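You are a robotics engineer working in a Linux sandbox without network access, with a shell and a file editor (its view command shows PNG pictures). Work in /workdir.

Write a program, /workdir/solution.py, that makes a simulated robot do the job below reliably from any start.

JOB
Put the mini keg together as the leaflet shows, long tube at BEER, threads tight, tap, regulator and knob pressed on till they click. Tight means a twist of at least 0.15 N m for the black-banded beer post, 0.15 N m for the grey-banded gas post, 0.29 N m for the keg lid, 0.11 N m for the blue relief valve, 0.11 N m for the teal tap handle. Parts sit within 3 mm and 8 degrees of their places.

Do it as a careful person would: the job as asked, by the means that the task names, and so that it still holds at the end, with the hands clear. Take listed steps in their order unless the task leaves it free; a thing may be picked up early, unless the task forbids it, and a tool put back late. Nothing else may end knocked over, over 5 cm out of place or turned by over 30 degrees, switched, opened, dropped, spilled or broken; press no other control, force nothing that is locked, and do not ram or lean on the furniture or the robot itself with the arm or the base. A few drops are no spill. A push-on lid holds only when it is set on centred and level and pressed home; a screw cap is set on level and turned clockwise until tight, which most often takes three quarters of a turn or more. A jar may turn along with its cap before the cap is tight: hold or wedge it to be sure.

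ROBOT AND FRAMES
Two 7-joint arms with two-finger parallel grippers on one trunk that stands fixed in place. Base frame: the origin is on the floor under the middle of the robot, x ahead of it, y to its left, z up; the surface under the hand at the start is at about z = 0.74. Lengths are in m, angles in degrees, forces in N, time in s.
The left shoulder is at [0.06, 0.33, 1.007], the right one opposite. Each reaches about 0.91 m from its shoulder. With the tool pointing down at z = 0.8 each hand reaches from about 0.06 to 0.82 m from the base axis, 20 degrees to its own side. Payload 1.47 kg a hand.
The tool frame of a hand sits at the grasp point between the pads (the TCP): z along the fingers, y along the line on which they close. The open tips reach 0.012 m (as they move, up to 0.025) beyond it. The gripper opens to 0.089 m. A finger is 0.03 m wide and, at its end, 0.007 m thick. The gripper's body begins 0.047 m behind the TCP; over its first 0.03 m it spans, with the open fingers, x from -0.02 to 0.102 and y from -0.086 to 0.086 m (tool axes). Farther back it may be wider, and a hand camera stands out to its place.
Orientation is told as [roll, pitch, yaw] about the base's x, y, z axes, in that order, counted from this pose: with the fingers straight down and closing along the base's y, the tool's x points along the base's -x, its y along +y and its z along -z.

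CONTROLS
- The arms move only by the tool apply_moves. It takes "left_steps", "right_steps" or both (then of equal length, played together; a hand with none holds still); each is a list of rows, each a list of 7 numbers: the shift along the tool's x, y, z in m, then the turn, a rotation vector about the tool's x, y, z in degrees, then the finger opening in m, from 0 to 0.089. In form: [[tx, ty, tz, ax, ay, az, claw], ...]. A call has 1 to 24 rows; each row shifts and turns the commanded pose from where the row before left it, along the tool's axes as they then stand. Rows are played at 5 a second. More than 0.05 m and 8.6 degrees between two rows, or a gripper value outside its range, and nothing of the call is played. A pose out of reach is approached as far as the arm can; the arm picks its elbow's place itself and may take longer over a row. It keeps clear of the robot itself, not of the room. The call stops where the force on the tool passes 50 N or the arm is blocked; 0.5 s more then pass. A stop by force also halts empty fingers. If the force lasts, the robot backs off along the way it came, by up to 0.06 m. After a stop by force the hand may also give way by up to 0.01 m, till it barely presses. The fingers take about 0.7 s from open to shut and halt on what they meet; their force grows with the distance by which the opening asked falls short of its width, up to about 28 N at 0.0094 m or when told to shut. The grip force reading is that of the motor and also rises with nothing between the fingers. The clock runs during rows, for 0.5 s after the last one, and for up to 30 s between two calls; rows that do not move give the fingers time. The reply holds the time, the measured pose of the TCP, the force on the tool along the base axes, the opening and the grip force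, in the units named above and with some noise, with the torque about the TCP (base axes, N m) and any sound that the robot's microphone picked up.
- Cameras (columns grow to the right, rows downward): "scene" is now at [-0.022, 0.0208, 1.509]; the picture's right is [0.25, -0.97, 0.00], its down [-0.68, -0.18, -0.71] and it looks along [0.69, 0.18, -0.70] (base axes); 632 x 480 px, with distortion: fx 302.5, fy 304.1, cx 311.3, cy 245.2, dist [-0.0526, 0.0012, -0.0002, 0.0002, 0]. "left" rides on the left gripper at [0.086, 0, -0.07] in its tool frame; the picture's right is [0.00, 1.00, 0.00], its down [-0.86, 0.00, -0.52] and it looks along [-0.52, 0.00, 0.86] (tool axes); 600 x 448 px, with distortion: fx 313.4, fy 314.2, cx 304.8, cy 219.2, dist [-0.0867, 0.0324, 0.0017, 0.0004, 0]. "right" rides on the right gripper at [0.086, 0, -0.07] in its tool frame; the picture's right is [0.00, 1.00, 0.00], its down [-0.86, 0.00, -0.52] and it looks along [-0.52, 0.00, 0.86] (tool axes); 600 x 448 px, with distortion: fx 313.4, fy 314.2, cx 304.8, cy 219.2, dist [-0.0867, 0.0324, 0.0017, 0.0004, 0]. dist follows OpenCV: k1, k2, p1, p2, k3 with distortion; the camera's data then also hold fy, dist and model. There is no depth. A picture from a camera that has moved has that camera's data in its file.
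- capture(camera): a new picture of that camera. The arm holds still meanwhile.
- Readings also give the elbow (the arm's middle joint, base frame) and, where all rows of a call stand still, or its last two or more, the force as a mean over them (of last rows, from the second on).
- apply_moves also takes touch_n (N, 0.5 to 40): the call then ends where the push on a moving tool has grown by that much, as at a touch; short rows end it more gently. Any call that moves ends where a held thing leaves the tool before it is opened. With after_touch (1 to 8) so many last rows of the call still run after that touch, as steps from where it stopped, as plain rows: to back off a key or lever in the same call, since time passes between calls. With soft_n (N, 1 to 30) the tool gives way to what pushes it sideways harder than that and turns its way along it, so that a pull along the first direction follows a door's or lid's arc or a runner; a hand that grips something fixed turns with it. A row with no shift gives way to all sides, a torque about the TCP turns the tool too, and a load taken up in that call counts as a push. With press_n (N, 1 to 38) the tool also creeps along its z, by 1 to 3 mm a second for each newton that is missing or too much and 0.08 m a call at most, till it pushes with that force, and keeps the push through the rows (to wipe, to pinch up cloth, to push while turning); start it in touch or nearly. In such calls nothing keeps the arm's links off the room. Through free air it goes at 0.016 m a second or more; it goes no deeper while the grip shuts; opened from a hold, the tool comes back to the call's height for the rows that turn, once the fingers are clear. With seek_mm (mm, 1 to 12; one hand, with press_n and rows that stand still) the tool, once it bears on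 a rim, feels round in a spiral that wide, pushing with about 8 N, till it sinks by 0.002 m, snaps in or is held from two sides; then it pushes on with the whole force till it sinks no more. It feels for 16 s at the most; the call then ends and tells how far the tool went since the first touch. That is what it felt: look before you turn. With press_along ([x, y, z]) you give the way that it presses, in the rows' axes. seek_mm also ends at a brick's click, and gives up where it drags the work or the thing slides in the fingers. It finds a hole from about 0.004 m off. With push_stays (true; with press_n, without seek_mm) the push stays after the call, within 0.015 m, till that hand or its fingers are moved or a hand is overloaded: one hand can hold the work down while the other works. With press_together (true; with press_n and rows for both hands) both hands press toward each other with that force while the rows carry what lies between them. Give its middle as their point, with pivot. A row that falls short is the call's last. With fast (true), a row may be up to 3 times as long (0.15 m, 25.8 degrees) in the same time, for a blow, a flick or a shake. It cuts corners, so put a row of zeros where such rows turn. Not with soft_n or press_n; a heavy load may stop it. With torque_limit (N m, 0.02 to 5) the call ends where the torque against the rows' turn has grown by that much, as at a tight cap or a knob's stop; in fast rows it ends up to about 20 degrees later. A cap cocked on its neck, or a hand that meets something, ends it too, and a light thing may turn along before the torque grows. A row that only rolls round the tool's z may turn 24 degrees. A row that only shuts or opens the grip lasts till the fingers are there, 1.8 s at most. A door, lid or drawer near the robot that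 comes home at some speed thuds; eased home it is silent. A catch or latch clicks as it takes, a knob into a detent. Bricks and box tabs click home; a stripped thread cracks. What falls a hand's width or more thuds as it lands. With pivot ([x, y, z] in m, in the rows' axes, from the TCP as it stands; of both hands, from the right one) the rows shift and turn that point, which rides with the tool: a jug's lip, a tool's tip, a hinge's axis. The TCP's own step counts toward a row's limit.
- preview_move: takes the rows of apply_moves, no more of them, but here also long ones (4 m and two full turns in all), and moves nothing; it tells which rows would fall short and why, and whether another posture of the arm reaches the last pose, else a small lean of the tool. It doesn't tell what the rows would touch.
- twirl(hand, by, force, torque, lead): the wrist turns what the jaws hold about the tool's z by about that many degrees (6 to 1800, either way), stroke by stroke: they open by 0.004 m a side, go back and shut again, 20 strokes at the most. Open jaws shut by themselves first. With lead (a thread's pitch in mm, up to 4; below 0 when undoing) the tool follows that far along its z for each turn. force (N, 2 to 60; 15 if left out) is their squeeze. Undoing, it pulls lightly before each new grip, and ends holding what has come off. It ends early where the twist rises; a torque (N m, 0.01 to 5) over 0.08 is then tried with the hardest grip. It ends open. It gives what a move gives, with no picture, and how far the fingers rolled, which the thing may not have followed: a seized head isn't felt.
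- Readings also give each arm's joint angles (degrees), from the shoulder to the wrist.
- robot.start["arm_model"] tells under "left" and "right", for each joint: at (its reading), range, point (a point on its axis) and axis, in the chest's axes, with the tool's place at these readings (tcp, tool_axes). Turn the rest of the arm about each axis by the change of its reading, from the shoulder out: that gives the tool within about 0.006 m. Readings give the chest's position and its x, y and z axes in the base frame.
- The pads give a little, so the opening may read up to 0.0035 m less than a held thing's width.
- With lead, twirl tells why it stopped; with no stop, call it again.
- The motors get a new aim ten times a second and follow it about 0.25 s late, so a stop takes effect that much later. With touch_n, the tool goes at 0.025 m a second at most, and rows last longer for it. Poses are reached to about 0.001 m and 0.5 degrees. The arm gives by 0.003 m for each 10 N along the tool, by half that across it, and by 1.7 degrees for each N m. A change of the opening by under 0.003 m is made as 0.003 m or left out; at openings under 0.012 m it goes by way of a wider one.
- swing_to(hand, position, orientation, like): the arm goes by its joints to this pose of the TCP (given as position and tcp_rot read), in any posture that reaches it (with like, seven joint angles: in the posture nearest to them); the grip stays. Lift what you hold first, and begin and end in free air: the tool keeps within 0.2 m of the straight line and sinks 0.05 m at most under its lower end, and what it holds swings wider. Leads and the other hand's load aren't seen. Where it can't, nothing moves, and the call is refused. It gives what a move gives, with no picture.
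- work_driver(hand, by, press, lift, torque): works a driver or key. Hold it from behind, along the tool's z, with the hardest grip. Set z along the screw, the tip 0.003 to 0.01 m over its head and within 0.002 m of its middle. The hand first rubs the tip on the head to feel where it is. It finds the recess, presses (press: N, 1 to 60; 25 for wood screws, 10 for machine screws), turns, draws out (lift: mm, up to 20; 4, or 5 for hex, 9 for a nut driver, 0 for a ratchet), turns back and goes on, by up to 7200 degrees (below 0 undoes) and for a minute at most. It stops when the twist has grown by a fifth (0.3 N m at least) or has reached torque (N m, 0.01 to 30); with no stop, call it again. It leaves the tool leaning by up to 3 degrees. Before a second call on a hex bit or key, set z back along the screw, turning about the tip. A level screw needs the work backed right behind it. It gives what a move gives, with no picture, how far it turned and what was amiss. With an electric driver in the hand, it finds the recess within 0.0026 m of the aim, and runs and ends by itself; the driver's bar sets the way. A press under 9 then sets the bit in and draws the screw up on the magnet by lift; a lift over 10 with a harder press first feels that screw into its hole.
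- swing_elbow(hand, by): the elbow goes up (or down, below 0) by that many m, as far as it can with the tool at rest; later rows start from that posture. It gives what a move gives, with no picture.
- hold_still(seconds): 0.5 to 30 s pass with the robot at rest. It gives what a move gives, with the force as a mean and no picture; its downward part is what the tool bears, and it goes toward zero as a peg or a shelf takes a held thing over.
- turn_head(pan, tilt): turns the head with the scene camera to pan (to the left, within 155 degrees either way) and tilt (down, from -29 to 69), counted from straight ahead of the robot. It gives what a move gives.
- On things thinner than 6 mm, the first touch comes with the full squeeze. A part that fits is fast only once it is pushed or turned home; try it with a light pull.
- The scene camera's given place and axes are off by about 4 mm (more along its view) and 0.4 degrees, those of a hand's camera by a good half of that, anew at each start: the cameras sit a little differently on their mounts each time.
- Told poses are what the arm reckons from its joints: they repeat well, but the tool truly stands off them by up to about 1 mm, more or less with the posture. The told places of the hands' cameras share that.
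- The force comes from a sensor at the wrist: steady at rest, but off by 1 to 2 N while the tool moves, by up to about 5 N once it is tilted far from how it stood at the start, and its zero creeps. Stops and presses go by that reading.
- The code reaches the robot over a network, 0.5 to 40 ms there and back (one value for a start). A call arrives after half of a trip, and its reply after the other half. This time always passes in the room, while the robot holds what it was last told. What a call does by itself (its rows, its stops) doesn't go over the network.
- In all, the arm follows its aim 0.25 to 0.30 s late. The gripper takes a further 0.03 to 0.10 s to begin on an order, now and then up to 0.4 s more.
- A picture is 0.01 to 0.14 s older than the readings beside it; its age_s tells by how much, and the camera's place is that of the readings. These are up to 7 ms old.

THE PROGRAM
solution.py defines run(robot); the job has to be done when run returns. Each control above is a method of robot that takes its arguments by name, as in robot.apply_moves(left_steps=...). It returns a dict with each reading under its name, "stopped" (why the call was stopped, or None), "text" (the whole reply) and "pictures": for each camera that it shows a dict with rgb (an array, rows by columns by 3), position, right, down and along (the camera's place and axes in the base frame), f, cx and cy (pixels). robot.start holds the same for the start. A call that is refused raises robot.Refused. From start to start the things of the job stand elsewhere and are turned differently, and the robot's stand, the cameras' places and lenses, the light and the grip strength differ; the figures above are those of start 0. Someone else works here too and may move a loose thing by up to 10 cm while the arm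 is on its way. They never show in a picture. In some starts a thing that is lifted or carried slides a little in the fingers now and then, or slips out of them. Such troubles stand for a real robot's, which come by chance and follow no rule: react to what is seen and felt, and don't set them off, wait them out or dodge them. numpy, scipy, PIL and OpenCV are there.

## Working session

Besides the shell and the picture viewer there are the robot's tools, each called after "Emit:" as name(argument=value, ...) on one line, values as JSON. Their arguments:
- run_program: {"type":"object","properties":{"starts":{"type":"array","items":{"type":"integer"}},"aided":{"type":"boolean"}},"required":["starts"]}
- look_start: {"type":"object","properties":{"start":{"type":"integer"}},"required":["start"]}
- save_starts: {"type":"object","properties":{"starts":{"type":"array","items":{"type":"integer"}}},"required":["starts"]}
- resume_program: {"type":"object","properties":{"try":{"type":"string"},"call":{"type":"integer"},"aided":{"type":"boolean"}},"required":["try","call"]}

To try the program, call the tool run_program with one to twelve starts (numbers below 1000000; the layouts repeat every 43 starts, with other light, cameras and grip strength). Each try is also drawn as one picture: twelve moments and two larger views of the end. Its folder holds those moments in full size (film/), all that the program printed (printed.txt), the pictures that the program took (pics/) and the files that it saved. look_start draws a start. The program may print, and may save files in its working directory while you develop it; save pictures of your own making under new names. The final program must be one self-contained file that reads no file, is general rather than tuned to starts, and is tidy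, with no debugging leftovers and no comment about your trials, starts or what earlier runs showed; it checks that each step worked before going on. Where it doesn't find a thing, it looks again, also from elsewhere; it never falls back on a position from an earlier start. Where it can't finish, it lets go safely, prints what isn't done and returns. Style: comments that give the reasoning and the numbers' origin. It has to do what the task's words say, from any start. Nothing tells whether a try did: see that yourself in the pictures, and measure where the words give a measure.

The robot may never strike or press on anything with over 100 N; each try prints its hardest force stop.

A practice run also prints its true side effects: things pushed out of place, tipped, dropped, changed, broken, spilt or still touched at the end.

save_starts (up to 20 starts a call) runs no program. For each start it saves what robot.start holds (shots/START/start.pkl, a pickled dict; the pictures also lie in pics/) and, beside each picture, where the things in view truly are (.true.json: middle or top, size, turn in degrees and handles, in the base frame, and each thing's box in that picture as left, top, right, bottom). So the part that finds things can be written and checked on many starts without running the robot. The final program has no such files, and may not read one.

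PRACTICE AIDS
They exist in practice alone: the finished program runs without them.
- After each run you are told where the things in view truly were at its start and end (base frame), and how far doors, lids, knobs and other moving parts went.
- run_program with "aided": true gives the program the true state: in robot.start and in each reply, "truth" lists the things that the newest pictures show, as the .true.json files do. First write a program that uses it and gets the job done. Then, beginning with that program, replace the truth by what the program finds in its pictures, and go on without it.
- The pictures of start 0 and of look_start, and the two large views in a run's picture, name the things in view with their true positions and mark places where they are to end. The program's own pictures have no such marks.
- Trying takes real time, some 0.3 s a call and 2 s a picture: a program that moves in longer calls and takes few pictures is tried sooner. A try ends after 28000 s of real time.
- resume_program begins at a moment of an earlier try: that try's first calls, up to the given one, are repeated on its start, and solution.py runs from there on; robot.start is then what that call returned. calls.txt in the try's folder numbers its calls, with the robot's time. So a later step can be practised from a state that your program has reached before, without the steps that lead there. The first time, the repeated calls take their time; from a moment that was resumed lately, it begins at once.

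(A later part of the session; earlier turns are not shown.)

```bash
cd /workdir; cat src/e_arm.py src/f_plan.py
```

```text
# ---------------------------------------------------------------------------------------------- the arms

class Arm:
    """One arm with its camera."""

    def __init__(self, robot, side):
        self.robot, self.side, self.sign = robot, side, 1 if side == "left" else -1
        self.shoulder = np.array([0.06, 0.33 * self.sign, 1.007])
        self.home = np.array([0.34, 0.58 * self.sign, 1.1, 30.0 * self.sign, 0])  # out of the way
        self.reply = robot.start
        self.aim = self.position, self.axes  # the commanded pose, which the rows build on
        self.claw = min(self.gap, 0.089)
        self.mount, self.cast = np.zeros(6), np.zeros(2)  # how its camera sits and tints
        self.held = None  # the part in the fingers, in the tool frame
        self.parked = False
        self.clicked = False
        self.misses = np.zeros((0, 5))  # poses that it did not get to

    def reading(self, name):
        return np.array(self.reply[f"{self.side}_{name}"], float)

    @property
    def gap(self):
        return float(self.reading("finger_gap"))

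    @property
    def position(self):
        return self.reading("position")

    @property
    def axes(self):
        return Rotation.from_euler("xyz", self.reading("tcp_rot"), degrees=True).as_matrix() * [-1, 1, -1]

    @property
    def pose(self):
        """The commanded pose. Its heading is not wrapped: it counts the turns of the last joint."""
        position, axes = self.aim
        rough = self.azimuth(position) + self.sign * self.reading("joint angles")[6]
        heading = rough + wrap(bearing(axes[:, 1]) + 90 - rough)
        return np.array([*position, heading, np.degrees(np.arctan2(axes[2, 0], -axes[2, 2]))])

    @property
    def load(self):
        """The held part in the base frame."""
        return self.held.moved(self.axes, self.position)

    def azimuth(self, points):
        return bearing(points[..., :3] - self.shoulder)

    def stretch(self, poses):
        """How far shoulder and wrist are apart. The wrist lies 0.247 behind the TCP and 0.076 beside the tool's axis."""
        fingers = axes_of(poses)[..., 2]
        span = poses[..., :3] - 0.247 * fingers - self.shoulder
        along = (span * fingers).sum(-1)
        return np.hypot(np.linalg.norm(span - along[..., None] * fingers, axis=-1) - 0.076, along)

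    def wrist(self, poses):
        """The bend of the wrist and the turn of the last joint with the elbow up. Upper arm and forearm are
        0.298 and 0.351 long, and the forearm's axis dips by 12.7 degrees more than its line."""
        axes = axes_of(poses)
        fingers, forearm = axes[..., 2], poses[..., :3] - self.shoulder
        for _ in range(4):
            outward = unit(forearm - fingers * (forearm * fingers).sum(-1, keepdims=True))
            span = poses[..., :3] - 0.247 * fingers - 0.076 * outward - self.shoulder
            length = np.linalg.norm(span, axis=-1)
            corner = np.arccos(np.clip((length ** 2 + 0.351 ** 2 - 0.298 ** 2) / (2 * 0.351 * length), -1, 1))
            forearm = tool_axes(bearing(span), 90 - 12.7 + np.degrees(np.arcsin(span[..., 2] / length) - corner))[..., 2]
        bend = np.degrees(np.arccos(np.clip((forearm * fingers).sum(-1), -1, 1)))
        return bend, np.degrees(np.arctan2((forearm * axes[..., 1]).sum(-1), (forearm * axes[..., 0]).sum(-1)))

    def supple(self, poses):
        """Whether the wrist gets to each pose with some room: the last joint has 175 degrees either way, and
        a wrist that comes out straight may bend on to the wrong side."""
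        bend, turn = self.wrist(poses)
        return (bend > 14) & (abs(turn) < WRIST)

    def crossing(self, poses):
        """How far the wrist is over on the other side, or too close before the trunk; there the elbow folds over."""
        wrist = poses[..., :3] - 0.247 * axes_of(poses)[..., 2]
        across = -self.sign * wrist[..., 1]
        return np.maximum(across - 0.1, np.minimum(0.32 - wrist[..., 0], across + 0.25))

    def within_reach(self, poses):
        """Draws poses that lie too far out toward the shoulder."""
        poses = poses.copy()
        for _ in range(8):
            excess = np.maximum(self.stretch(poses) - REACH, 0)
            poses[..., :3] -= level(self.azimuth(poses)) * excess[..., None]
        return poses

    def points(self, poses, gap, extra=()):
        """The hand, further points of the tool frame, and the underside of the forearm at each pose."""
        axes = axes_of(poses)
        hand = poses[:, None, :3] + np.vstack([hand_points(round(gap, 3)), *extra]) @ axes.transpose(0, 2, 1)
        fingers = axes[:, :, 2]
        back = self.shoulder - poses[:, :3] + 0.247 * fingers
        wrist = self.shoulder - back + 0.076 * unit(back - fingers * (back * fingers).sum(1, keepdims=True))
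        # The forearm is 45 mm in radius; the elbow lies at least 60 mm over the middle of the line to the shoulder.
        spine = wrist[:, None] + (self.shoulder + 0.12 * UP - wrist)[:, None] * np.linspace(0, 0.5, 8)[:, None]
        across = unit(np.cross(back, UP))[:, None]
        return np.hstack([hand] + [spine + 0.045 * (across * np.sin(a) - UP * np.cos(a)) for a in (-1.4, -0.7, 0, 0.7, 1.4)])

    def call(self, control, aim=None, free=False, **arguments):
        """The aim is reckoned from the rows, since under load the arm stands off it; a stop puts it where the
        tool is. In free air the arm rests within 0.5 mm of it, and it is drawn a third of the way to the reading."""
        try:
            self.reply = getattr(self.robot, control)(**arguments)
        except self.robot.Refused as refusal:
            raise Mishap(f"{control} was refused: {refusal}")
        self.aim, stopped = (self.position, self.axes), self.reply["stopped"]
        self.clicked |= any(sound in self.reply["text"].partition("heard:")[2] for sound in ("snap", "click"))
        if aim and not stopped:
            shift, turn = self.position - aim[0], Rotation.from_matrix(aim[1].T @ self.axes).as_rotvec()
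            if not free:
                self.aim = aim
            elif np.linalg.norm(shift) < 0.002 and np.linalg.norm(turn) < 0.025:
                self.aim = aim[0] + shift / 3, aim[1] @ Rotation.from_rotvec(turn / 3).as_matrix()
        if self.held and "left the tool" in (stopped or ""):
            kind, self.held = self.held.kind, None
            raise Mishap(f"the {kind} slipped out")
        return stopped

    def play(self, poses, claws=None, **options):
        """Goes through the poses; returns why it was stopped, or None."""
        return self.send([(pose[:3], axes_of(pose)) for pose in poses], claws, **options)

    def send(self, frames, claws=None, **options):
        self.parked = False
        claws = np.broadcast_to(self.claw if claws is None else claws, len(frames)).clip(0, 0.089)
        for first in range(0, len(frames), 24):
            rows, (position, axes) = [], self.aim
            for (there, turned), self.claw in zip(frames[first:first + 24], claws[first:]):
                turn = Rotation.from_matrix(axes.T @ turned).as_rotvec(degrees=True)
                rows.append(np.round([*axes.T @ (there - position), *turn, self.claw], 6).tolist())
                position, axes = there, turned
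            stopped = self.call("apply_moves", (position, axes), **{f"{self.side}_steps": rows}, **options)
            if stopped:
                return stopped
        return None

    def stay(self, rows=2, claw=None, **options):
        """Rows that stand still: to work the fingers, to press, or to read a mean force."""
        return self.send([self.aim] * rows, claw, **options)

    def line(self, goal, stride=0.03, turn=7.0, settle=0, **options):
        """Moves straight to the pose."""
        return self.play(between(self.pose, goal, stride, turn) + [goal] * settle, **options)

    def lower(self, depth, force, stride=0.002):
        """Goes straight down until it touches something with that force; tells whether it did."""
        return self.line(shifted(self.pose, -depth * UP), stride, touch_n=force) is not None

    def press(self, force, **options):
        """Presses straight down and lets up again."""
        self.stay(1 if options else 8, press_n=force, press_along=(self.axes.T @ -UP).tolist(), **options)
        # The arm gives by 0.3 mm a newton along the tool and by half that across it, so the aim lies beyond the reading.
        load = self.axes.T @ self.reading("contact_force")
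        self.aim = self.position - self.axes @ (load * [0.15, 0.15, 0.3]) * MM, self.axes
        self.send([(self.position, self.axes)] * 2)
        if self.reading("contact_force")[2] > 6:
            self.line(shifted(self.pose, self.reading("contact_force")[2] * 0.3 * MM * UP), settle=1)

    def pull(self):
        """Tells by a light pull whether the part in the fingers is fast; if it is not, it ends lifted by 10 mm."""
        down, height = self.pose, self.position[2]
        fast = self.line(shifted(down, 0.01 * UP), 1.25 * MM, touch_n=5) is not None and self.position[2] < height + 0.004
        if fast:
            self.line(np.append(at_height(down, min(height, self.position[2])), down[3:]))
        return fast

    def twist(self, point):
        """The torque on the hand about the upright through that point, against a clockwise turn."""
        return (self.reading("wrist_torque") + np.cross(self.position - point, self.reading("contact_force")))[2]

    def raise_elbow(self):
        """The elbow wanders as the arm works, which uses up the wrist's range; this takes it back up."""
        if abs(self.reading("joint angles")[2]) > 40:
            self.call("swing_elbow", hand=self.side, by=0.3)

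    def untwist(self):
        """Where the arm has slipped into another posture, it goes up and swings back to the plain one, off to its side."""
        joints = self.reading("joint angles")
        if joints[5] < 0 or abs(joints[2]) > 100:
            self.line(self.within_reach(shifted(self.pose, (1.17 - self.position[2]) * UP)), free=True)
            rotation = Rotation.from_matrix(axes_of(self.home) * [-1, 1, -1]).as_euler("xyz", degrees=True)
            self.call("swing_to", hand=self.side, position=[*self.home[:2], 1.17], orientation=rotation.tolist(),
                      like=[-42, -10, 0, 90, 0, 100, 0])

    def look(self):
        """A picture from the hand, with the fingers left out of all matching."""
        self.reply = {**self.reply, **self.robot.capture(camera=self.side)}
        view = View(self.reply["pictures"][self.side], self.mount, (self.position, self.axes), self.cast)
        for box in finger_boxes(self.gap):
            view.hide(self.position + corners(box + np.array([[-MM], [MM]])) @ self.axes.T)
        return view

    def viewpoint(self, target, heading, tilt, height):
        """A pose with the camera at that height over the target, which then shows above the finger tips."""
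        axes = tool_axes(heading, tilt)
        sight = axes @ unit(np.array([-0.34, 0, 1]))
        return self.within_reach(np.array([*target + sight * height / sight[2] - axes @ CAMERA, heading, tilt], float))


def between(start, goal, stride, turn):
    """Poses in even steps from just after the start to the goal."""
    change = goal - start
    count = int(np.ceil(max(np.linalg.norm(change[:3]) / stride, np.hypot(*change[3:]) / turn, 1)))
    return [start + change * share for share in np.arange(1, count + 1) / count]


def through(corners, stride, turn):
    """Poses along the corners, with a pause at each, so that it is not cut."""
    path = []
    for here, there in zip(corners, corners[1:]):
        if abs(there - here).max() > 0.002:
            path += between(here, there, stride, turn) + [there]
    return np.array(path + corners[-1:])


# ---------------------------------------------------------------------------------------------- planning

LEEWAY = 0.04  # how far from where it stood the keg may be slid: 5 cm would be out of place
Move = namedtuple("Move", "cost arm hold piece pick goal place")


class Room:
    """What stands on the table, and the choice of grips and poses among it."""

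    def __init__(self, arms):
        self.arms = arms
        self.keg, self.leaflet = Keg(), Leaflet()
        self.loose = []  # the parts that are not on the keg yet
        self.fixtures = []
        self.stand = []
        self.keg_home = None

    def fence(self):
        """Keeps the hands away from the neighbouring kits and their cards, half a metre to each side of the keg."""
        self.keg_home = self.keg.site(MIDDLE, TABLE)
        x, y = self.keg_home[:2]
        for side, card in ((-1, 0.53), (1, 0.61)):
            self.fixtures += [[x - 0.3, y + side * 0.68, x + 0.4, y + side * 0.68, 0.1, 0.95],
                              [x + 0.27, y + side * card, x + 0.27, y + side * 0.9, 0.1, 1.0]]

    def table(self):
        """Spots all over the free table, 4 mm apart. Its front edge is 0.24 before the keg."""
        spots = self.keg_home + mesh(np.arange(-0.232, 0.3, 0.004), around(0.52, 0.004), [0])
        return spots[(clearance(spots[:, None], [*self.keg.columns(), *self.fixtures]) > 0.003)
                     & (self.leaflet.clearance(spots[:, None]) > 0)]

    def likely(self, piece):
        """A weight for a sighting: less for a fallen part, and less toward the neighbouring kits and under the leaflet."""
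        x, y, _ = piece.middle - self.keg_home
        fallen = 0.6 if piece.kind == "long tube" else 0.9  # any straight edge looks somewhat like that tube
        return (1 if abs(piece.lean) < 5 else fallen) * (1 if x < 0.255 and abs(y) < 0.445 else 0.4)

    def note_stand(self):
        """The stand shows by what is in it: the long tube at one end, a poppet at the other."""
        feet = np.array([piece.foot for piece in self.loose if TABLE + 0.005 < piece.foot[2] and piece.upright])
        if len(feet) > 1 and not self.stand:
            spans = apart(feet[:, None], feet)
            a, b = feet[list(np.unravel_index(spans.argmax(), spans.shape))]
            if 0.08 < spans.max() < 0.16:
                reach = unit(at_height(b - a, 0)) * (0.152 - spans.max())
                self.stand = [[*(a - reach)[:2], *(b + reach)[:2], 0.034, STAND]]

    def clearance(self, points, without=None, keg=True):
        """For each set of points, the least distance to anything on the table but that part."""
        parts = [column for piece in self.loose if piece is not without for column in piece.columns()]
        columns = parts + (list(self.keg.columns()) if keg else []) + self.fixtures + self.stand
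        return np.minimum(clearance(points, columns), self.leaflet.clearance(points))

    def costs(self, arm, poses, hold, rise, without=None):
        """How awkward each pose is for working on the held part there; infinite where it can't be done."""
        stretch = np.maximum(arm.stretch(poses), arm.stretch(shifted(poses, rise * UP)))
        missed = (abs(wrap(poses[:, None] - arm.misses)) < [0.03, 0.03, 0.12, 25, 8]).all(2).any(1)
        able = np.flatnonzero(arm.supple(poses) & (stretch <= REACH) & (arm.crossing(poses) < 0.09) & ~missed
                              & (TILTS[0] < poses[:, 4]) & (poses[:, 4] < TILTS[1]))
        costs = np.full(len(poses), np.inf)
        if len(able):
            sight = CAMERA + (hold.piece.middle - CAMERA) * np.linspace(0, 0.6, 6)[:, None]
            points = arm.points(poses[able], hold.opening, [sight])
            room = np.where(points[..., 2].min(1) > TABLE, self.clearance(points, without), 0)
            bend, turn = arm.wrist(poses[able])
            costs[able] = (np.where(room > 0.5 * MM, 3 * (1 - room.clip(0, 0.02) / 0.02) ** 2, np.inf)
                           + (turn / 170) ** 4 + (30 - bend).clip(0) / 10 + 15 * (stretch[able] - 0.6).clip(0)
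                           + 15 * (0.33 - stretch[able]).clip(0) + 15 * arm.crossing(poses[able]).clip(0))
        return costs

    def best_pose(self, arm, hold, goal, rise, without=None, prefer=None):
        """The cost of the hand's best pose for the held part being where the goal is, and that pose."""
        poses = hold.choices(goal)
        costs = self.costs(arm, poses, hold, rise, without)
        if prefer == "room to turn":  # a screw's first stroke follows at once, clockwise
            free = np.isfinite(costs) & (wrap(poses[:, 3] - arm.azimuth(poses)) > 15 - WRIST)
            run = np.cumprod([np.roll(free, shift) for shift in range(24)], axis=0).sum(0)
            costs = costs + 2 * (1 - run / 24) ** 2
        elif prefer is not None:
            costs = costs + abs(wrap(poses[:, 3] - prefer)) / 300
        return costs.min(), poses[costs.argmin()]

    def handling(self, piece, grip, shift=None):
        """The cost, arm, hold and pose to work on something with a nearly upright hand. One that is
        to be shifted is taken with the fingers closing along the shift: so they keep it from tipping."""
        options = []
        for arm in self.arms:
            for hold in (Hold(piece.kind, tilt, grip) for tilt in (0, 5, 10, 20)):
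                poses = hold.choices(piece) if shift is None else hold.poses(piece.foot, bearing(shift) + np.array([-90, 90]))
                costs = self.costs(arm, poses, hold, hold.rise)
                if shift is not None:
                    costs[arm.stretch(shifted(poses, shift + hold.rise * UP)) > REACH] = np.inf
                options.append((costs.min() + hold.tilt / 4 + 0.5 * arm.parked, arm, hold, poses[costs.argmin()]))
        return min(options, key=lambda option: option[0])

    def holds(self, piece):
        """The ways to take the part, the plainest first, each with its cost."""
        kind, nosed = piece.kind, piece.nose is not None
        if piece.lying:  # standing it up takes a quarter turn of the hand, so it starts from far to one side
            for tilt in (0, -30, 60, -35, 65, 30, -25, 55):
                for way in (1, -1):
                    yield 1 + abs(tilt) / 60, Hold(kind, tilt, LYING[kind][1:], way * 90 if nosed else None, way * piece.lean)
        elif not piece.upright:
            for tilt in (60, -30):
                yield 2, Hold(kind, tilt, (GRIPS[kind][0], 2), lean=180)
        else:
            for tilt in (0, 5, -5, 10, -10, 15, 20, -20, 25, 30, -30, 35, 40, 45, 50, 55):
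                for turn in (0, 180) if nosed else (None,) if kind != "gasket" or abs(tilt) <= 10 else ():
                    yield abs(tilt) / 15, Hold(kind, tilt, None, turn)
            # With the spout or gauge in the way of the fingers, the pin on top can be taken from any side.
            for tilt in (0, 10, -10, 20, 30, 40, 50) if nosed else ():
                for turn in np.arange(0, 360, 15.0):
                    yield 3 + abs(tilt) / 15, Hold(kind, tilt, PINS[kind], turn)

    def goal(self, step, hold):
        """The part as it rests on its place; one that falls into it, as far down as the fingers can go with it."""
        height = step.rest if step.fixing else max(step.rest, step.entry + 1.5 * MM - hold.lowest)
        nose = level(self.keg.place[2] + 180) if step.kind in NOSES else None
        return Piece(step.kind, self.keg.site(step.site, height), UP, nose)

    def grips(self, piece):
        """The holds and arms that get at the part where it is, each with the least that a move with it costs."""
        for cost, hold in self.holds(piece):
            for arm in self.arms:
                picking, _ = self.best_pose(arm, hold, piece, hold.rise, piece)
                if np.isfinite(picking):
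                    yield cost + picking + 0.3 * arm.parked, arm, hold

    def move(self, piece, grips, target):
        """The best of these grips to take the part to a target, which is its step or a stop on the table; None if none does."""
        best = None
        for cost, arm, hold in grips:
            if best and cost >= best.cost:
                continue
            goal, rise, prefer = target, 0.04, None
            if isinstance(target, Step):
                goal, prefer = self.goal(target, hold), "room to turn" if target.fixing == "screw" else None
                rise = target.entry + 0.015 - goal.foot[2]
            placing, place = self.best_pose(arm, hold, goal, rise, piece, prefer)
            if cost + placing < (best.cost if best else np.inf):
                best = Move(cost + placing, arm, hold, piece, None, goal, place)
        return best and best._replace(pick=self.best_pose(best.arm, best.hold, piece, best.hold.rise, piece, best.place[3])[1])

    def free_spots(self, piece):
        """Places on the table's near half, roomiest first, where a part can be put down."""
        spots = self.keg_home + mesh(np.arange(-0.17, 0.03, 0.02), around(0.3, 0.02), [0])
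        room = self.clearance(spots[:, None] + 0.015 * UP, piece) - 0.1 * abs(spots[:, 1])
        room[apart(spots, piece.foot) < 0.05 * piece.upright] = -1
        found = []
        while len(found) < 5 and room.max() > piece.shape.radius:
            found.append(spots[room.argmax()])
            room[apart(spots, found[-1]) < 0.08] = -1
        return found

    def stops(self, piece, upright):
        """The part as it could be put down on its way: upright, or lying so that an arm gets at it from the side of its top."""
        for spot in self.free_spots(piece):
            if upright:
                for heading in np.arange(0, 360, 45.0) if piece.kind in NOSES else [0]:
                    yield Piece.at(piece.kind, np.append(spot, heading), 0)
            else:
                lean = piece.lean if piece.lying else LYING[piece.kind][0]
                for arm in self.arms:
                    for aside in (-70, 70):
                        yield Piece.at(piece.kind, np.append(spot, arm.azimuth(spot) + aside + 180 * (lean < 0)), lean)

    def plan(self, piece, step):
        """The next move for a part: onto the keg, or else to a stop from where that is easier. None if there is none."""
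        grips = sorted(self.grips(piece), key=lambda grip: grip[0])
        best = self.move(piece, grips, step) if piece.upright or piece.kind in TOPPLERS else None
        if best and best.cost < 9:
            return best
        for upright in (True,) if piece.upright else (False,) if piece.kind in TOPPLERS else (True, False):
            firsts = filter(None, (self.move(piece, grips, stop) for stop in self.stops(piece, upright)))
            for first in sorted(firsts, key=lambda move: move.cost)[:12]:
                stop = first.goal
                second = self.move(stop, self.grips(stop), step if upright or piece.kind in TOPPLERS else Piece.at(stop.kind, stop.place, 0))
                total = first.cost + 3 + (second.cost if second else 20)
                if total < (best.cost if best else np.inf) and (second or not piece.upright):
                    best = first._replace(cost=total)
                    if second and second.cost < 5:
                        break
            if best:
                return best
        return None

    def room_for(self, piece):
        """The slide of the keg, within its leeway and over free table, after which a hand gets at the
        part best; with the arm, hold and pose that take the keg by its neck or lid. None if none helps."""
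        start, best, least = self.keg.place, None, np.inf
        neck, width = Piece("lid", self.keg.site(MIDDLE, DECK)), 2 * (NECK if self.keg.tops[MIDDLE][0] is NECK else SHAPES["lid"]).radius
        outline = self.keg.site(MIDDLE, TABLE + 0.005) + 0.102 * level(np.arange(0, 360, 5.0))
        gap = min(self.clearance(outline[None], keg=False)[0], 0.004)
        for way in level(np.arange(0, 360, 30.0)):
            shift = at_height(self.keg_home + LEEWAY * way - start, 0)
            if np.linalg.norm(shift) > 0.008 and self.clearance(outline + shift * np.linspace(0.2, 1, 5)[:, None, None], keg=False).min() >= gap:
                cost, *handling = self.handling(neck, (width / MM, 8), shift)
                self.keg.place = start + shift
                cost = cost / 4 + min((grip[0] for grip in self.grips(piece)), default=np.inf)
                self.keg.place = start
                if cost < least:
                    best, least = (shift, *handling), cost
        return best

    def clearing(self, piece):
        """The move that takes a neighbour out of a part's way, or None."""
        loose = self.loose
        for other in sorted(loose, key=lambda other: apart(other.middle, piece.middle))[1:4]:
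            self.loose = [one for one in loose if one is not other]
            helps, self.loose = any(self.grips(piece)), loose
            if helps and other.place[2] < TABLE + 0.005:
                grips = list(self.grips(other))
                moves = [move for move in (self.move(other, grips, stop) for stop in self.stops(other, other.upright)) if move]
                if moves:
                    return min(moves, key=lambda move: move.cost)
        return None

    def swing(self, arm, hold, foot, through=None):
        """The widest range of headings, highest first, over which the hand can turn the part on its axis."""
        headings = arm.azimuth(foot) + around(160, 10)
        free = np.isfinite(self.costs(arm, hold.poses(foot, headings), hold, 0.01))
        edges = np.flatnonzero(np.diff([0, *free, 0])).reshape(-1, 2)
        ranges = [(headings[end - 1], headings[first]) for first, end in edges]
        if through is not None:
            ranges = [(high, low) for high, low in ranges if low - 10 <= through <= high + 10] or [(through, through)]
        return max(ranges, key=lambda pair: pair[0] - pair[1], default=(0, 0))

    def turner(self, kind, foot, arm=None, hold=None):
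        """The arm and the hold that turn a part on the keg in the fewest strokes, the present ones if they are nearly as good."""
        def cost(pair):
            high, low = self.swing(*pair, foot)
            return 360 / max(high - low - 40, 1) + abs(pair[1].tilt) / 4 + 0.6 * (pair[1] is not hold) + 0.6 * (pair[0] is not arm)
        fresh = [(other, Hold(kind, tilt)) for other in self.arms for tilt in (0, 5, 10, 15)]
        return min(fresh + ([(arm, hold)] if hold else []), key=cost)
```

```bash
cd /workdir; cat src/g_job.py
```

```text
# ---------------------------------------------------------------------------------------------- the work

# Where the camera looks, ahead of the keg and to the arm's side of it: first, and if a part is missing then.
SWEEPS = [((0.15, 0.13), (0.13, 0.34), (-0.01, 0.34), (-0.04, 0.1)), ((0.22, 0.02), (0.2, 0.25), (0.03, 0.46), (-0.13, 0.2))]
# Offsets at which the long tube's tip tries its port, which takes it from about 1 mm off.
PECKS = np.vstack([np.zeros(3), 1.4 * MM * level(np.arange(0, 360, 60.0)), 2.7 * MM * level(np.arange(0, 360, 30.0))])


class Job:
    def __init__(self, robot):
        self.robot = robot
        self.arms = [Arm(robot, "right"), Arm(robot, "left")]
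        self.room = Room(self.arms)
        self.keg = self.room.keg
        self.steps = list(STEPS)  # those still to do
        self.move = None  # the latest one in which a part was taken
        self.offered = False  # whether the part that is due has been lowered onto its place

    def run(self):
        self.first_look()
        while self.steps:
            self.do(self.steps[0])
            self.keg.add(self.steps.pop(0))
        for arm in self.arms:
            self.park(arm)

    def do(self, step):
        """Works at a step until it has felt right and the part is seen on its place."""
        seated, self.offered = None, False
        for arm in self.arms:
            arm.clicked = False
        for _ in range(10):
            try:
                firm = self.finish(step, seated) if seated else self.mount(step)
            except Mishap as mishap:
                print(f"{step.kind}: {mishap}")
                self.let_go()
                firm = False
            again, seated = seated is not None, self.inspect(step)
            if firm and seated and (seated.foot[2] < step.home + 0.004 or again and step.fixing):
                return
            if not seated or again and not firm:
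                self.survey()
                if step.kind not in self.missing() and not (firm and self.doubtful(step)):
                    seated = None
                elif firm:  # it is nowhere else, so it is where it was felt
                    return
        raise Mishap("too many tries")

    def doubtful(self, step):
        return all(piece.score < 0.25 for piece in self.room.loose if piece.kind == step.kind)

    # ------------------------------------------------------------------ getting about

    def fly(self, arm, goal):
        """Goes up, across at the lowest height that leaves 25 mm to everything, and down. Where
        the wrist would not follow on the straight way, the hand crosses nearly upright."""
        arm.raise_elbow()
        arm.untwist()
        start, goal = arm.pose, goal.copy()
        goal[3] = arm.azimuth(goal) + wrap(goal[3] - arm.azimuth(goal))
        load, most = [arm.held.points()] if arm.held else [], -1
        for height in max(start[2], goal[2]) + np.arange(0, 0.45, 0.015):
            corners = [shifted(pose, (height - pose[2]) * UP) for pose in (start, goal)]
            if not arm.supple(arm.within_reach(through(corners, 0.02, 4))).all():
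                corners[1:1] = [np.append(pose[:4], np.clip(pose[4], -8, 8)) for pose in corners]
            points = arm.points(arm.within_reach(through(corners, 0.02, 8)), max(arm.gap, arm.claw), load)
            room = min(self.room.clearance(points).min(), points[..., 2].min() - TABLE)
            if room > most:
                most, best = room, corners
            if room > 0.025 or height > 1.25:
                break
        path = arm.within_reach(through([start, *best, goal], *((0.04, 8.0) if arm.held else (0.07, 18.0))))
        if arm.play(path, fast=not arm.held, free=True):
            arm.misses = np.vstack([arm.misses, goal])
            raise Mishap("the arm was stopped on its way")
        if np.linalg.norm(arm.position - path[-1, :3]) > 0.005 or abs(arm.pose - path[-1])[3:].max() > 3:
            arm.call("swing_elbow", hand=arm.side, by=0.3)
            arm.line(path[-1], settle=2, free=True)
            if np.linalg.norm(arm.position - path[-1, :3]) > 0.005:
                arm.misses = np.vstack([arm.misses, goal])
                raise Mishap("the arm fell short")

    def park(self, arm):
        if not arm.parked:
            self.fly(arm, arm.home)
            arm.parked = True

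    def travel(self, arm, goal):
        for other in self.arms:
            if other is not arm:
                self.park(other)
        self.fly(arm, goal)

    def rise(self, arm, height):
        """Goes straight up, as far as the arm reaches."""
        goal = shifted(arm.pose, height * UP)
        while arm.stretch(goal) > REACH + 0.005 and goal[2] > arm.position[2] + 0.01:
            goal[2] -= 0.005
        arm.line(goal, stride=0.02, free=True)

    def let_go(self):
        """Puts a carried part back where it came from, and opens and lifts the hands."""
        for arm in self.arms:
            if arm.held:
                try:
                    self.put_down(self.move._replace(goal=self.move.piece, place=self.move.pick))
                except Mishap:
                    arm.held = None
            if not arm.parked:
                arm.stay(1, claw=max(arm.claw, arm.gap + 0.012))
                self.rise(arm, 0.04)

    # ------------------------------------------------------------------ looking round

    def find_keg(self):
        """Spots the keg and the leaflet with the head, well enough to steer clear of them."""
        for arm in self.arms:
            arm.claw = 0.0
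            self.park(arm)
        self.robot.turn_head(pan=0, tilt=50)
        scene = View(self.robot.capture(camera="scene")["pictures"]["scene"])
        if self.keg.spot(scene) < 0.3:
            raise Mishap("the keg was not seen")
        return scene

    def first_look(self):
        """Each hand looks at the keg from three sides, which also tells how its camera sits, and over its half of the table."""
        self.room.leaflet.fit([self.find_keg()], self.keg.place + [0.22, 0, 0], 0.08, 14)
        seen_at, views = self.keg.place.copy(), []
        for arm in self.arms:
            target, close = self.keg.site(MIDDLE, DECK + 0.012), []
            for turn, tilt, height in ((-100, 0, 0.2), (100, 0, 0.2), (0, 20, 0.17)):
                self.travel(arm, arm.viewpoint(target, arm.azimuth(target) + turn, tilt, height))
                close.append(arm.look())
            self.keg.place, _ = self.keg.fit(close, 0.018, 9)
            wide = self.sweep(arm, SWEEPS[0])
            arm.mount = self.keg.calibrate(close, finger_tip(wide))
            arm.cast = self.keg.cast(close)
            for view in close + wide:
                view.remount(arm.mount)
                view.cast = arm.cast
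            views += close + wide
        # The head sees the leaflet off by as much as the keg.
        self.room.leaflet.fit(views, self.room.leaflet.place + (self.keg.place - seen_at) * [1, 1, 0], 0.008, 2)
        self.room.fence()
        self.take_stock(views)

    def sweep(self, arm, targets):
        """Pictures of the arm's half of the table."""
        views, arm.claw = [], 0.0
        for ahead, aside in targets:
            self.travel(arm, arm.viewpoint(self.keg.site(MIDDLE, TABLE) + [ahead, aside * arm.sign, 0], 0.0, 22.0, 0.38))
            views.append(arm.look())
        return views

    def missing(self):
        wanted = [step.kind for step in self.steps]
        for piece in self.room.loose:
            wanted.remove(piece.kind)
        return wanted

    def survey(self):
        """Looks over the table anew, and from other places too if the part that is due is not seen."""
        views = []
        for targets in SWEEPS:
            for arm in sorted(self.arms, key=lambda arm: arm.parked):
                views += self.sweep(arm, targets)
            self.take_stock(views)
            if self.steps[0].kind not in self.missing():
                break

    def take_stock(self, views):
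        """Finds the parts that are still loose, upright or fallen over."""
        wanted = [step.kind for step in self.steps]
        spots, found = self.room.table(), []
        taken = occupied(views, self.keg, spots)
        for kind in dict.fromkeys(wanted):
            found += sightings(views, self.keg, kind, spots + (IN_STAND.get(kind, TABLE) - TABLE) * UP, 0)
            for lean in FALLEN[kind]:
                found += sightings(views, self.keg, kind, taken, lean)
        self.found = found = [(score * self.room.likely(piece), piece) for score, piece in found]
        self.room.loose = []
        for score, piece in share_out(found, wanted):
            piece.score = score
            self.room.loose += [piece] * int(score > 0.14)
        if "gas post" in wanted:
            posts = sorted(((pallor(views, self.keg, piece), piece) for piece in self.room.loose if piece.shape is POST), key=lambda pair: pair[0])
            for (pale, piece), kind in zip(posts, ("beer post", "gas post")):
                piece.kind = "gas post" if len(posts) == 1 and pale > 0.2 else kind
        self.room.note_stand()

    def view_keg(self, arm, changed=None):
        """Looks down on the keg and finds its place anew; with the head first if it is not where it was."""
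        for _ in range(2):
            height = 0.2 + (arm.held.shape.height if arm.held else 0)
            arm.claw = 0.0
            self.travel(arm, arm.viewpoint(self.keg.site(MIDDLE, DECK + 0.03), 0.0, 20.0, height))
            view = arm.look()
            if arm.held:
                view.hide(arm.load.points())
            if self.keg.follow(view, changed):
                return view
            self.find_keg()
        raise Mishap("the keg was not found again")

    def inspect(self, step):
        """The part as it is seen on its place on the keg, or None."""
        view = self.view_keg(min(self.arms, key=lambda arm: arm.parked), step.site)
        if not self.offered:
            return None
        return gasket_on(view, self.keg, step) if step.kind == "gasket" else part_on(view, self.keg, step)

    # ------------------------------------------------------------------ taking and putting down

    def fetch(self, step):
        """Picks the part up, by way of the table if no one grip serves both ends."""
        for _ in range(8):
            pieces = [piece for piece in self.room.loose if piece.kind == step.kind]
            if not pieces:
                raise Mishap("it was not found")
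            move = self.room.plan(pieces[0], step) or self.make_room(pieces[0])
            if move and self.approach(move.arm, move.hold, move.pick, move.piece):
                self.take(move)
                if move.goal.foot[2] > TABLE + 0.031:
                    return move
                self.put_down(move)
        raise Mishap("it could not be fetched")

    def make_room(self, piece):
        """Slides the keg away from a part that no hand gets at, or else gives the move that takes a neighbour away."""
        slide = self.room.room_for(piece)
        if not slide:
            move = self.room.clearing(piece)
            if not move:
                raise Mishap("no hand gets at it")
            return move
        shift, arm, hold, pose = slide
        arm.claw = hold.opening
        self.travel(arm, shifted(pose, hold.rise * UP))
        self.descend(arm, hold, pose)
        self.grasp(arm, hold.width)
        # The hand takes some 10 N of the keg's weight. It lags behind its aim under that load, which is made up for.
        start, goal = arm.position, arm.position + shift
        arm.line(shifted(arm.pose, 0.006 * UP), 0.002)
        for _ in range(2):
            arm.line(shifted(arm.pose, at_height(goal - arm.position, 0)), 0.004, settle=1)
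            if arm.position[2] > start[2] + 0.006:  # it tips
                break
        self.keg.place = self.keg.place + at_height(arm.position - start, 0)
        arm.line(np.append(at_height(arm.position, start[2]), arm.pose[3:]), 0.002, settle=1)
        self.release(arm, hold)
        self.view_keg(arm)
        return None

    def approach(self, arm, hold, pose, piece):
        """Looks at the part from just over it and lowers the open fingers round it.
        Tells False instead if it stands elsewhere than planned for."""
        arm.claw = hold.opening
        self.travel(arm, shifted(pose, hold.rise * UP))
        view = arm.look()
        found = self.confirm(view, piece)
        if piece.kind == "gas post" and piece in self.room.loose and self.mistaken(view, found):
            for other in self.room.loose:
                if other.shape is POST:
                    other.kind = "beer post" if other is piece else "gas post"
            return False
        turned, moved = wrap(found.heading - piece.heading) * (piece.lying or piece.nose is not None), apart(found.middle, piece.middle)
        before, piece.foot, piece.axis, piece.nose = piece.axis, found.foot, found.axis, found.nose
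        if moved > 0.005 or abs(turned) > 10 or found.axis @ before < 0.9:
            return False
        heading = arm.pose[3] + turned
        self.descend(arm, hold, hold.poses(piece.foot, np.array([heading]), hold.tilt - pose[4])[0])
        return True

    def confirm(self, view, piece):
        """The part as a close picture shows it. From afar a stubby one looks much the same upright and fallen."""
        score, found = refit([view], self.keg, piece, 0.008, 12)
        if piece.kind in ("valve", "knob", "lid") and apart(piece.foot, self.keg.place) > 0.1:
            for lean in (0, *FALLEN[piece.kind]):
                for other, otherwise in sightings([view], self.keg, piece.kind, piece.place[:3] + square_grid(0.004, 0.004), lean):
                    if other > 1.15 * score:
                        score, found = other, otherwise
        if score < 0.12:
            raise Mishap("it is no longer where it was")
        return found

    def mistaken(self, view, post):
        """Whether a close picture shows the band from the side, and black."""
        return abs(unit(view.position - post.middle) @ post.axis) < 0.9 and pallor([view], self.keg, post) < 0.25

    def descend(self, arm, hold, pose):
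        pose[3] = arm.pose[3] + wrap(pose[3] - arm.pose[3])
        above = shifted(pose, (hold.rise - 0.01) * UP)
        if arm.play(between(arm.pose, above, 0.005, 5) + between(above, pose, 0.005, 5) + [pose], touch_n=5, free=True):
            if arm.position[2] > pose[2] + 0.002:
                raise Mishap("the fingers met something on the way down")

    def grasp(self, arm, width, claw=0.0):
        arm.stay(1, claw=claw)
        if abs(arm.gap - width) > 0.005:
            raise Mishap(f"the fingers shut to {arm.gap / MM:.0f} mm")

    def take(self, move):
        arm, hold, self.move, self.offered = move.arm, move.hold, move, False
        self.grasp(arm, hold.width)
        # The pads have drawn it to their middle; along them it is where it was seen.
        taken = move.piece.moved(arm.axes.T, -arm.axes.T @ arm.position)
        taken.foot[1], taken.axis = hold.piece.foot[1], unit(taken.axis * [1, 0, 1])
        arm.held = hold.piece = taken
        self.room.loose.remove(move.piece)
        self.rise(arm, 0.035)

    def put_down(self, move):
        arm = move.arm
        self.fly(arm, shifted(move.place, 0.03 * UP))
        arm.lower(0.034, 2.5)
        load = arm.load
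        self.room.loose.insert(0, Piece.at(load.kind, np.array([*load.middle[:2], move.goal.place[2], load.heading]),
                                           np.copysign(move.goal.lean, load.lean)))
        self.release(arm, move.hold)

    def release(self, arm, hold):
        arm.held = None
        arm.stay(1, claw=hold.opening - 0.004)
        self.rise(arm, hold.rise)

    # ------------------------------------------------------------------ onto the keg

    def unhook(self, gasket):
        """Takes a gasket that hangs on the neck by its high side, which levels it."""
        hold = Hold("gasket", 0, (GRIPS["gasket"][0], 1))
        poses = hold.poses(gasket.foot, np.array([bearing(-gasket.axis) - 90]))
        arm = max(self.arms, key=lambda arm: (arm.supple(poses)[0] and arm.stretch(poses)[0] < REACH, not arm.parked))
        arm.claw = hold.opening + 0.004
        self.travel(arm, shifted(poses[0], hold.rise * UP))
        self.descend(arm, hold, poses[0])
        self.room.loose.append(Piece("gasket", gasket.foot))
        move = Move(0, arm, hold, self.room.loose[-1], poses[0], None, poses[0])
        self.take(move)
        return move

    def mount(self, step, move=None):
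        """Fetches the part unless it is in hand, sets it on and makes it fast. Tells whether that felt right."""
        move = move or self.fetch(step)
        arm, hold = move.arm, move.hold
        self.seat(arm, hold, step, move.place[3])
        if step.fixing == "screw":
            return self.screw(step, arm.load.foot, arm, hold)
        if step.fixing == "snap":
            arm.press(26)
        self.release(arm, hold)
        return step.fixing != "snap" or arm.clicked

    def finish(self, step, piece):
        """Makes a part fast that is already on its place: turns it on, or presses it down with the
        finger tips, which also feel whether its top is where it belongs."""
        if step.fixing == "screw":
            return self.screw(step, piece.foot)
        if step.kind == "gasket":
            return piece.foot[2] < step.entry or self.mount(step, self.unhook(piece))
        cost, arm, hold, pose = self.room.handling(piece, (0, piece.shape.height / MM + 3))
        if np.isinf(cost):
            raise Mishap("there is no room to press on it")
        arm.claw = 0.0
        self.travel(arm, shifted(pose, 0.02 * UP))
        arm.lower(0.027 + piece.foot[2] - step.home, 3)
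        arm.press(28 if step.fixing else 6)
        home = abs(arm.position[2] - pose[2] + 0.003 + piece.foot[2] - step.home) < 0.002
        self.rise(arm, 0.03)
        return home and (not step.fixing or any(arm.clicked for arm in self.arms))

    def hover(self, arm, hold, step, heading):
        """Holds the part off to the side of its place as the camera sees it, so that both show."""
        pose = hold.poses(self.keg.site(step.site, step.entry), np.array([heading]))[0]
        sight = unit(hold.piece.foot - CAMERA)
        aside = axes_of(pose) @ np.cross(sight, [0, 1, 0]) * (min(self.keg.tops[step.site][0].radius, 0.023) + max(hold.piece.shape.radius, 0.014))
        if step.kind == "long tube":  # its end has to show against bare steel: behind the port, away from the labels
            aside = 0.022 * level(heading + 90)
            aside *= np.sign(aside @ (self.keg.site(MIDDLE, 0) + 0.07 * level(self.keg.place[2]) - pose[:3]))
        self.fly(arm, shifted(pose, aside + (0.012 + max(0, -aside[2])) * UP))

    def sight(self, arm, hold, step):
        """Measures the part in the hand and its place on the keg in one picture, so that the camera's errors cancel."""
        view = arm.look()
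        arm.held = hold.piece = in_hand(view, hold)
        view.hide(arm.load.points())
        place, fit = self.keg.fit([view], 0.003, 0)
        if fit > 0.25:
            self.keg.place = place
        shape, z = self.keg.tops[step.site]
        foot, fit = locate(view, shape, self.keg.site(step.site, z), 0.0014)
        return (foot + self.keg.site(step.site, z)) / 2 if fit > 0.25 else self.keg.site(step.site, z)

    def seat(self, arm, hold, step, heading):
        """Sets the part on its place, and a threaded one into its thread. After a miss it looks at the
        keg anew, and from the third try on it aims round the place."""
        for attempt, miss in enumerate([np.zeros(3)] * 2 + list(2.5 * MM * level(np.array([0, 180, 90, 270.0]) + heading))):
            if attempt in (1, 4):
                self.view_keg(arm)
            self.hover(arm, hold, step, heading)
            target = self.sight(arm, hold, step) + miss
            if self.set_on(arm, hold, step, target, attempt > 0):
                if step.fixing != "screw" or self.catch_thread(arm, hold, step):
                    return
            arm.stay(1, claw=0.0)
            if arm.line(shifted(arm.pose, max(step.entry + 0.008 - arm.load.foot[2], 0) * UP), 0.002, touch_n=7):
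                arm.held = None
                raise Mishap("it is stuck on its place")
        raise Mishap("it would not go on")

    def set_on(self, arm, hold, step, target, wary):
        """Lowers the part until it touches, and tells by the depth whether it went in."""
        heading, goal, self.offered = arm.pose[3], self.room.goal(step, hold), True
        if step.kind in NOSES:
            heading += wrap(hold.heading(goal.nose) - heading)
        rest = goal.foot[2]
        over = hold.poses(at_height(target, step.entry + 0.006), np.array([heading]))[0]
        beside = shifted(over, max(0, arm.pose[2] - over[2]) * UP)
        arm.play(between(arm.pose, beside, 0.02, 7) + between(beside, over, 0.01, 7) + [over], free=True)
        if step.kind == "long tube":
            # Too long a lever to push or feel round with. Once its tip is in, it goes down along its own axis.
            for peck in PECKS:
                arm.play([shifted(arm.pose, (over[2] - 0.003 - arm.pose[2]) * UP)] + [shifted(over, peck - 0.003 * UP)] * 2, free=True)
                if not arm.lower(0.009, 2.5, 1.3 * MM):
                    axis = arm.load.axis
                    arm.line(shifted(arm.pose, axis * (rest - arm.load.foot[2]) / axis[2]), 0.005, touch_n=8)
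                    break
        else:
            # A push slides it in over the chamfers; from farther off it has to feel for the hole.
            arm.lower(step.entry + 0.006 - rest + (0.004 if step.fixing or step.kind == "gasket" else 0.001), 7)
            if arm.load.foot[2] > rest + 0.003 or (wary and step.fixing == "screw"):
                arm.press(8, seek_mm=4)
        return arm.load.foot[2] < rest + 0.003

    # ------------------------------------------------------------------ threads

    def catch_thread(self, arm, hold, step):
        """Gives the part its first stroke, and tells whether the thread holds it."""
        foot = arm.load.foot
        _, low = self.room.swing(arm, hold, foot, arm.pose[3])
        arm.stay(1, claw=arm.gap - 0.005)
        self.stroke(arm, hold, step, foot, low)
        return arm.pull()

    def regrip(self, step, foot, arm, hold):
        """Changes to the hand and the grip that turn the part best: upright, only the last joint has to move."""
        better, grip = self.room.turner(step.kind, foot, arm, hold)
        if grip is not hold:
            piece, (heading, _) = Piece(step.kind, foot), self.room.swing(better, grip, foot)
            if hold:
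                heading -= (heading - arm.pose[3]) % 60 * ("post" in step.kind)  # onto flats of the hexagon
                self.release(arm, hold)
            if not any(self.approach(better, grip, grip.poses(piece.foot, np.array([heading]))[0], piece) for _ in range(2)):
                raise Mishap("it was not found again on the keg")
            foot[:] = piece.foot
            self.grasp(better, grip.width, grip.width - 0.005)
        return better, grip

    def screw(self, step, foot, arm=None, hold=None):
        """Turns the part clockwise stroke by stroke, fast and with a light grip until the twist rises, and then tight."""
        if arm:
            arm.held = None
        arm, hold = self.regrip(step, foot, arm, hold)
        high, low = self.room.swing(arm, hold, foot, arm.pose[3])
        turned, width = 0.0, arm.gap
        while turned < 2400:
            if arm.pose[3] < low + 40:
                back = high - arm.pose[3]
                back -= back % 60 * ("post" in step.kind)
                if back < 30:
                    raise Mishap("there is no room to turn it")
                arm.stay(1, claw=width + 0.01)
                headings = arm.pose[3] + np.linspace(0, back, 1 + int(np.ceil(back / 20)))
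                arm.play(hold.poses(foot, np.append(headings[1:], [headings[-1]] * 2)), fast=True, free=True)
            self.grasp(arm, width, width - 0.004)
            start = arm.pose[3]
            if self.stroke(arm, hold, step, foot, low) and arm.pose[3] > low + 15 and self.tighten(arm, hold, step, foot, low, width):
                self.release(arm, hold)
                return True
            turned += max(start - arm.pose[3], 30)
        raise Mishap("it does not get tight")

    def stroke(self, arm, hold, step, foot, low):
        """Turns down to that heading, following the thread. Tells whether the twist stopped it:
        0.07 N m is more than a free thread takes and less than the light grip passes on."""
        start, stride = arm.pose[3], 23.5 if abs(hold.tilt) < 2 else 12
        headings = np.linspace(start, low, 1 + max(1, int(np.ceil((start - low) / stride))))[1:]
        feet = foot - np.outer(np.minimum((start - headings) / 360 * step.pitch, max(0, foot[2] - step.home)), UP)
        stopped = arm.play(hold.poses(feet, headings), torque_limit=0.07, fast=True)
        foot[2] -= min((start - arm.pose[3]) / 360 * step.pitch, max(0, foot[2] - step.home))
        return stopped is not None

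    def tighten(self, arm, hold, step, foot, low, width):
        """Turns on with the hardest grip, a few degrees at a time and with the twist read at rest. Tells whether
        it reached 1.3 times what is asked, or, where the pads or the keg slip before that, at least 1.1 times."""
        arm.stay(1, claw=width + 0.008)
        slack, twists = arm.twist(foot), [0.0]
        self.grasp(arm, width)
        while arm.pose[3] > low and max(twists) < 1.3 * step.twist:
            if len(twists) > 7 and max(twists[-7:]) < max(twists[:-7]) + 0.01:
                return max(twists) > 1.1 * step.twist
            turned = arm.pose - [0, 0, 0, 3 if twists[-1] < 0.7 * step.twist else 1, 0]
            arm.play(hold.poses(foot, turned[3:4]))
            twists.append(arm.twist(foot) - slack)
        return max(twists) >= 1.3 * step.twist


def run(robot):
    job = Job(robot)
    try:
        job.run()
    except Mishap as mishap:
        job.let_go()
        print(f"Not finished ({mishap}); left to do:", ", ".join(step.kind for step in job.steps))
```

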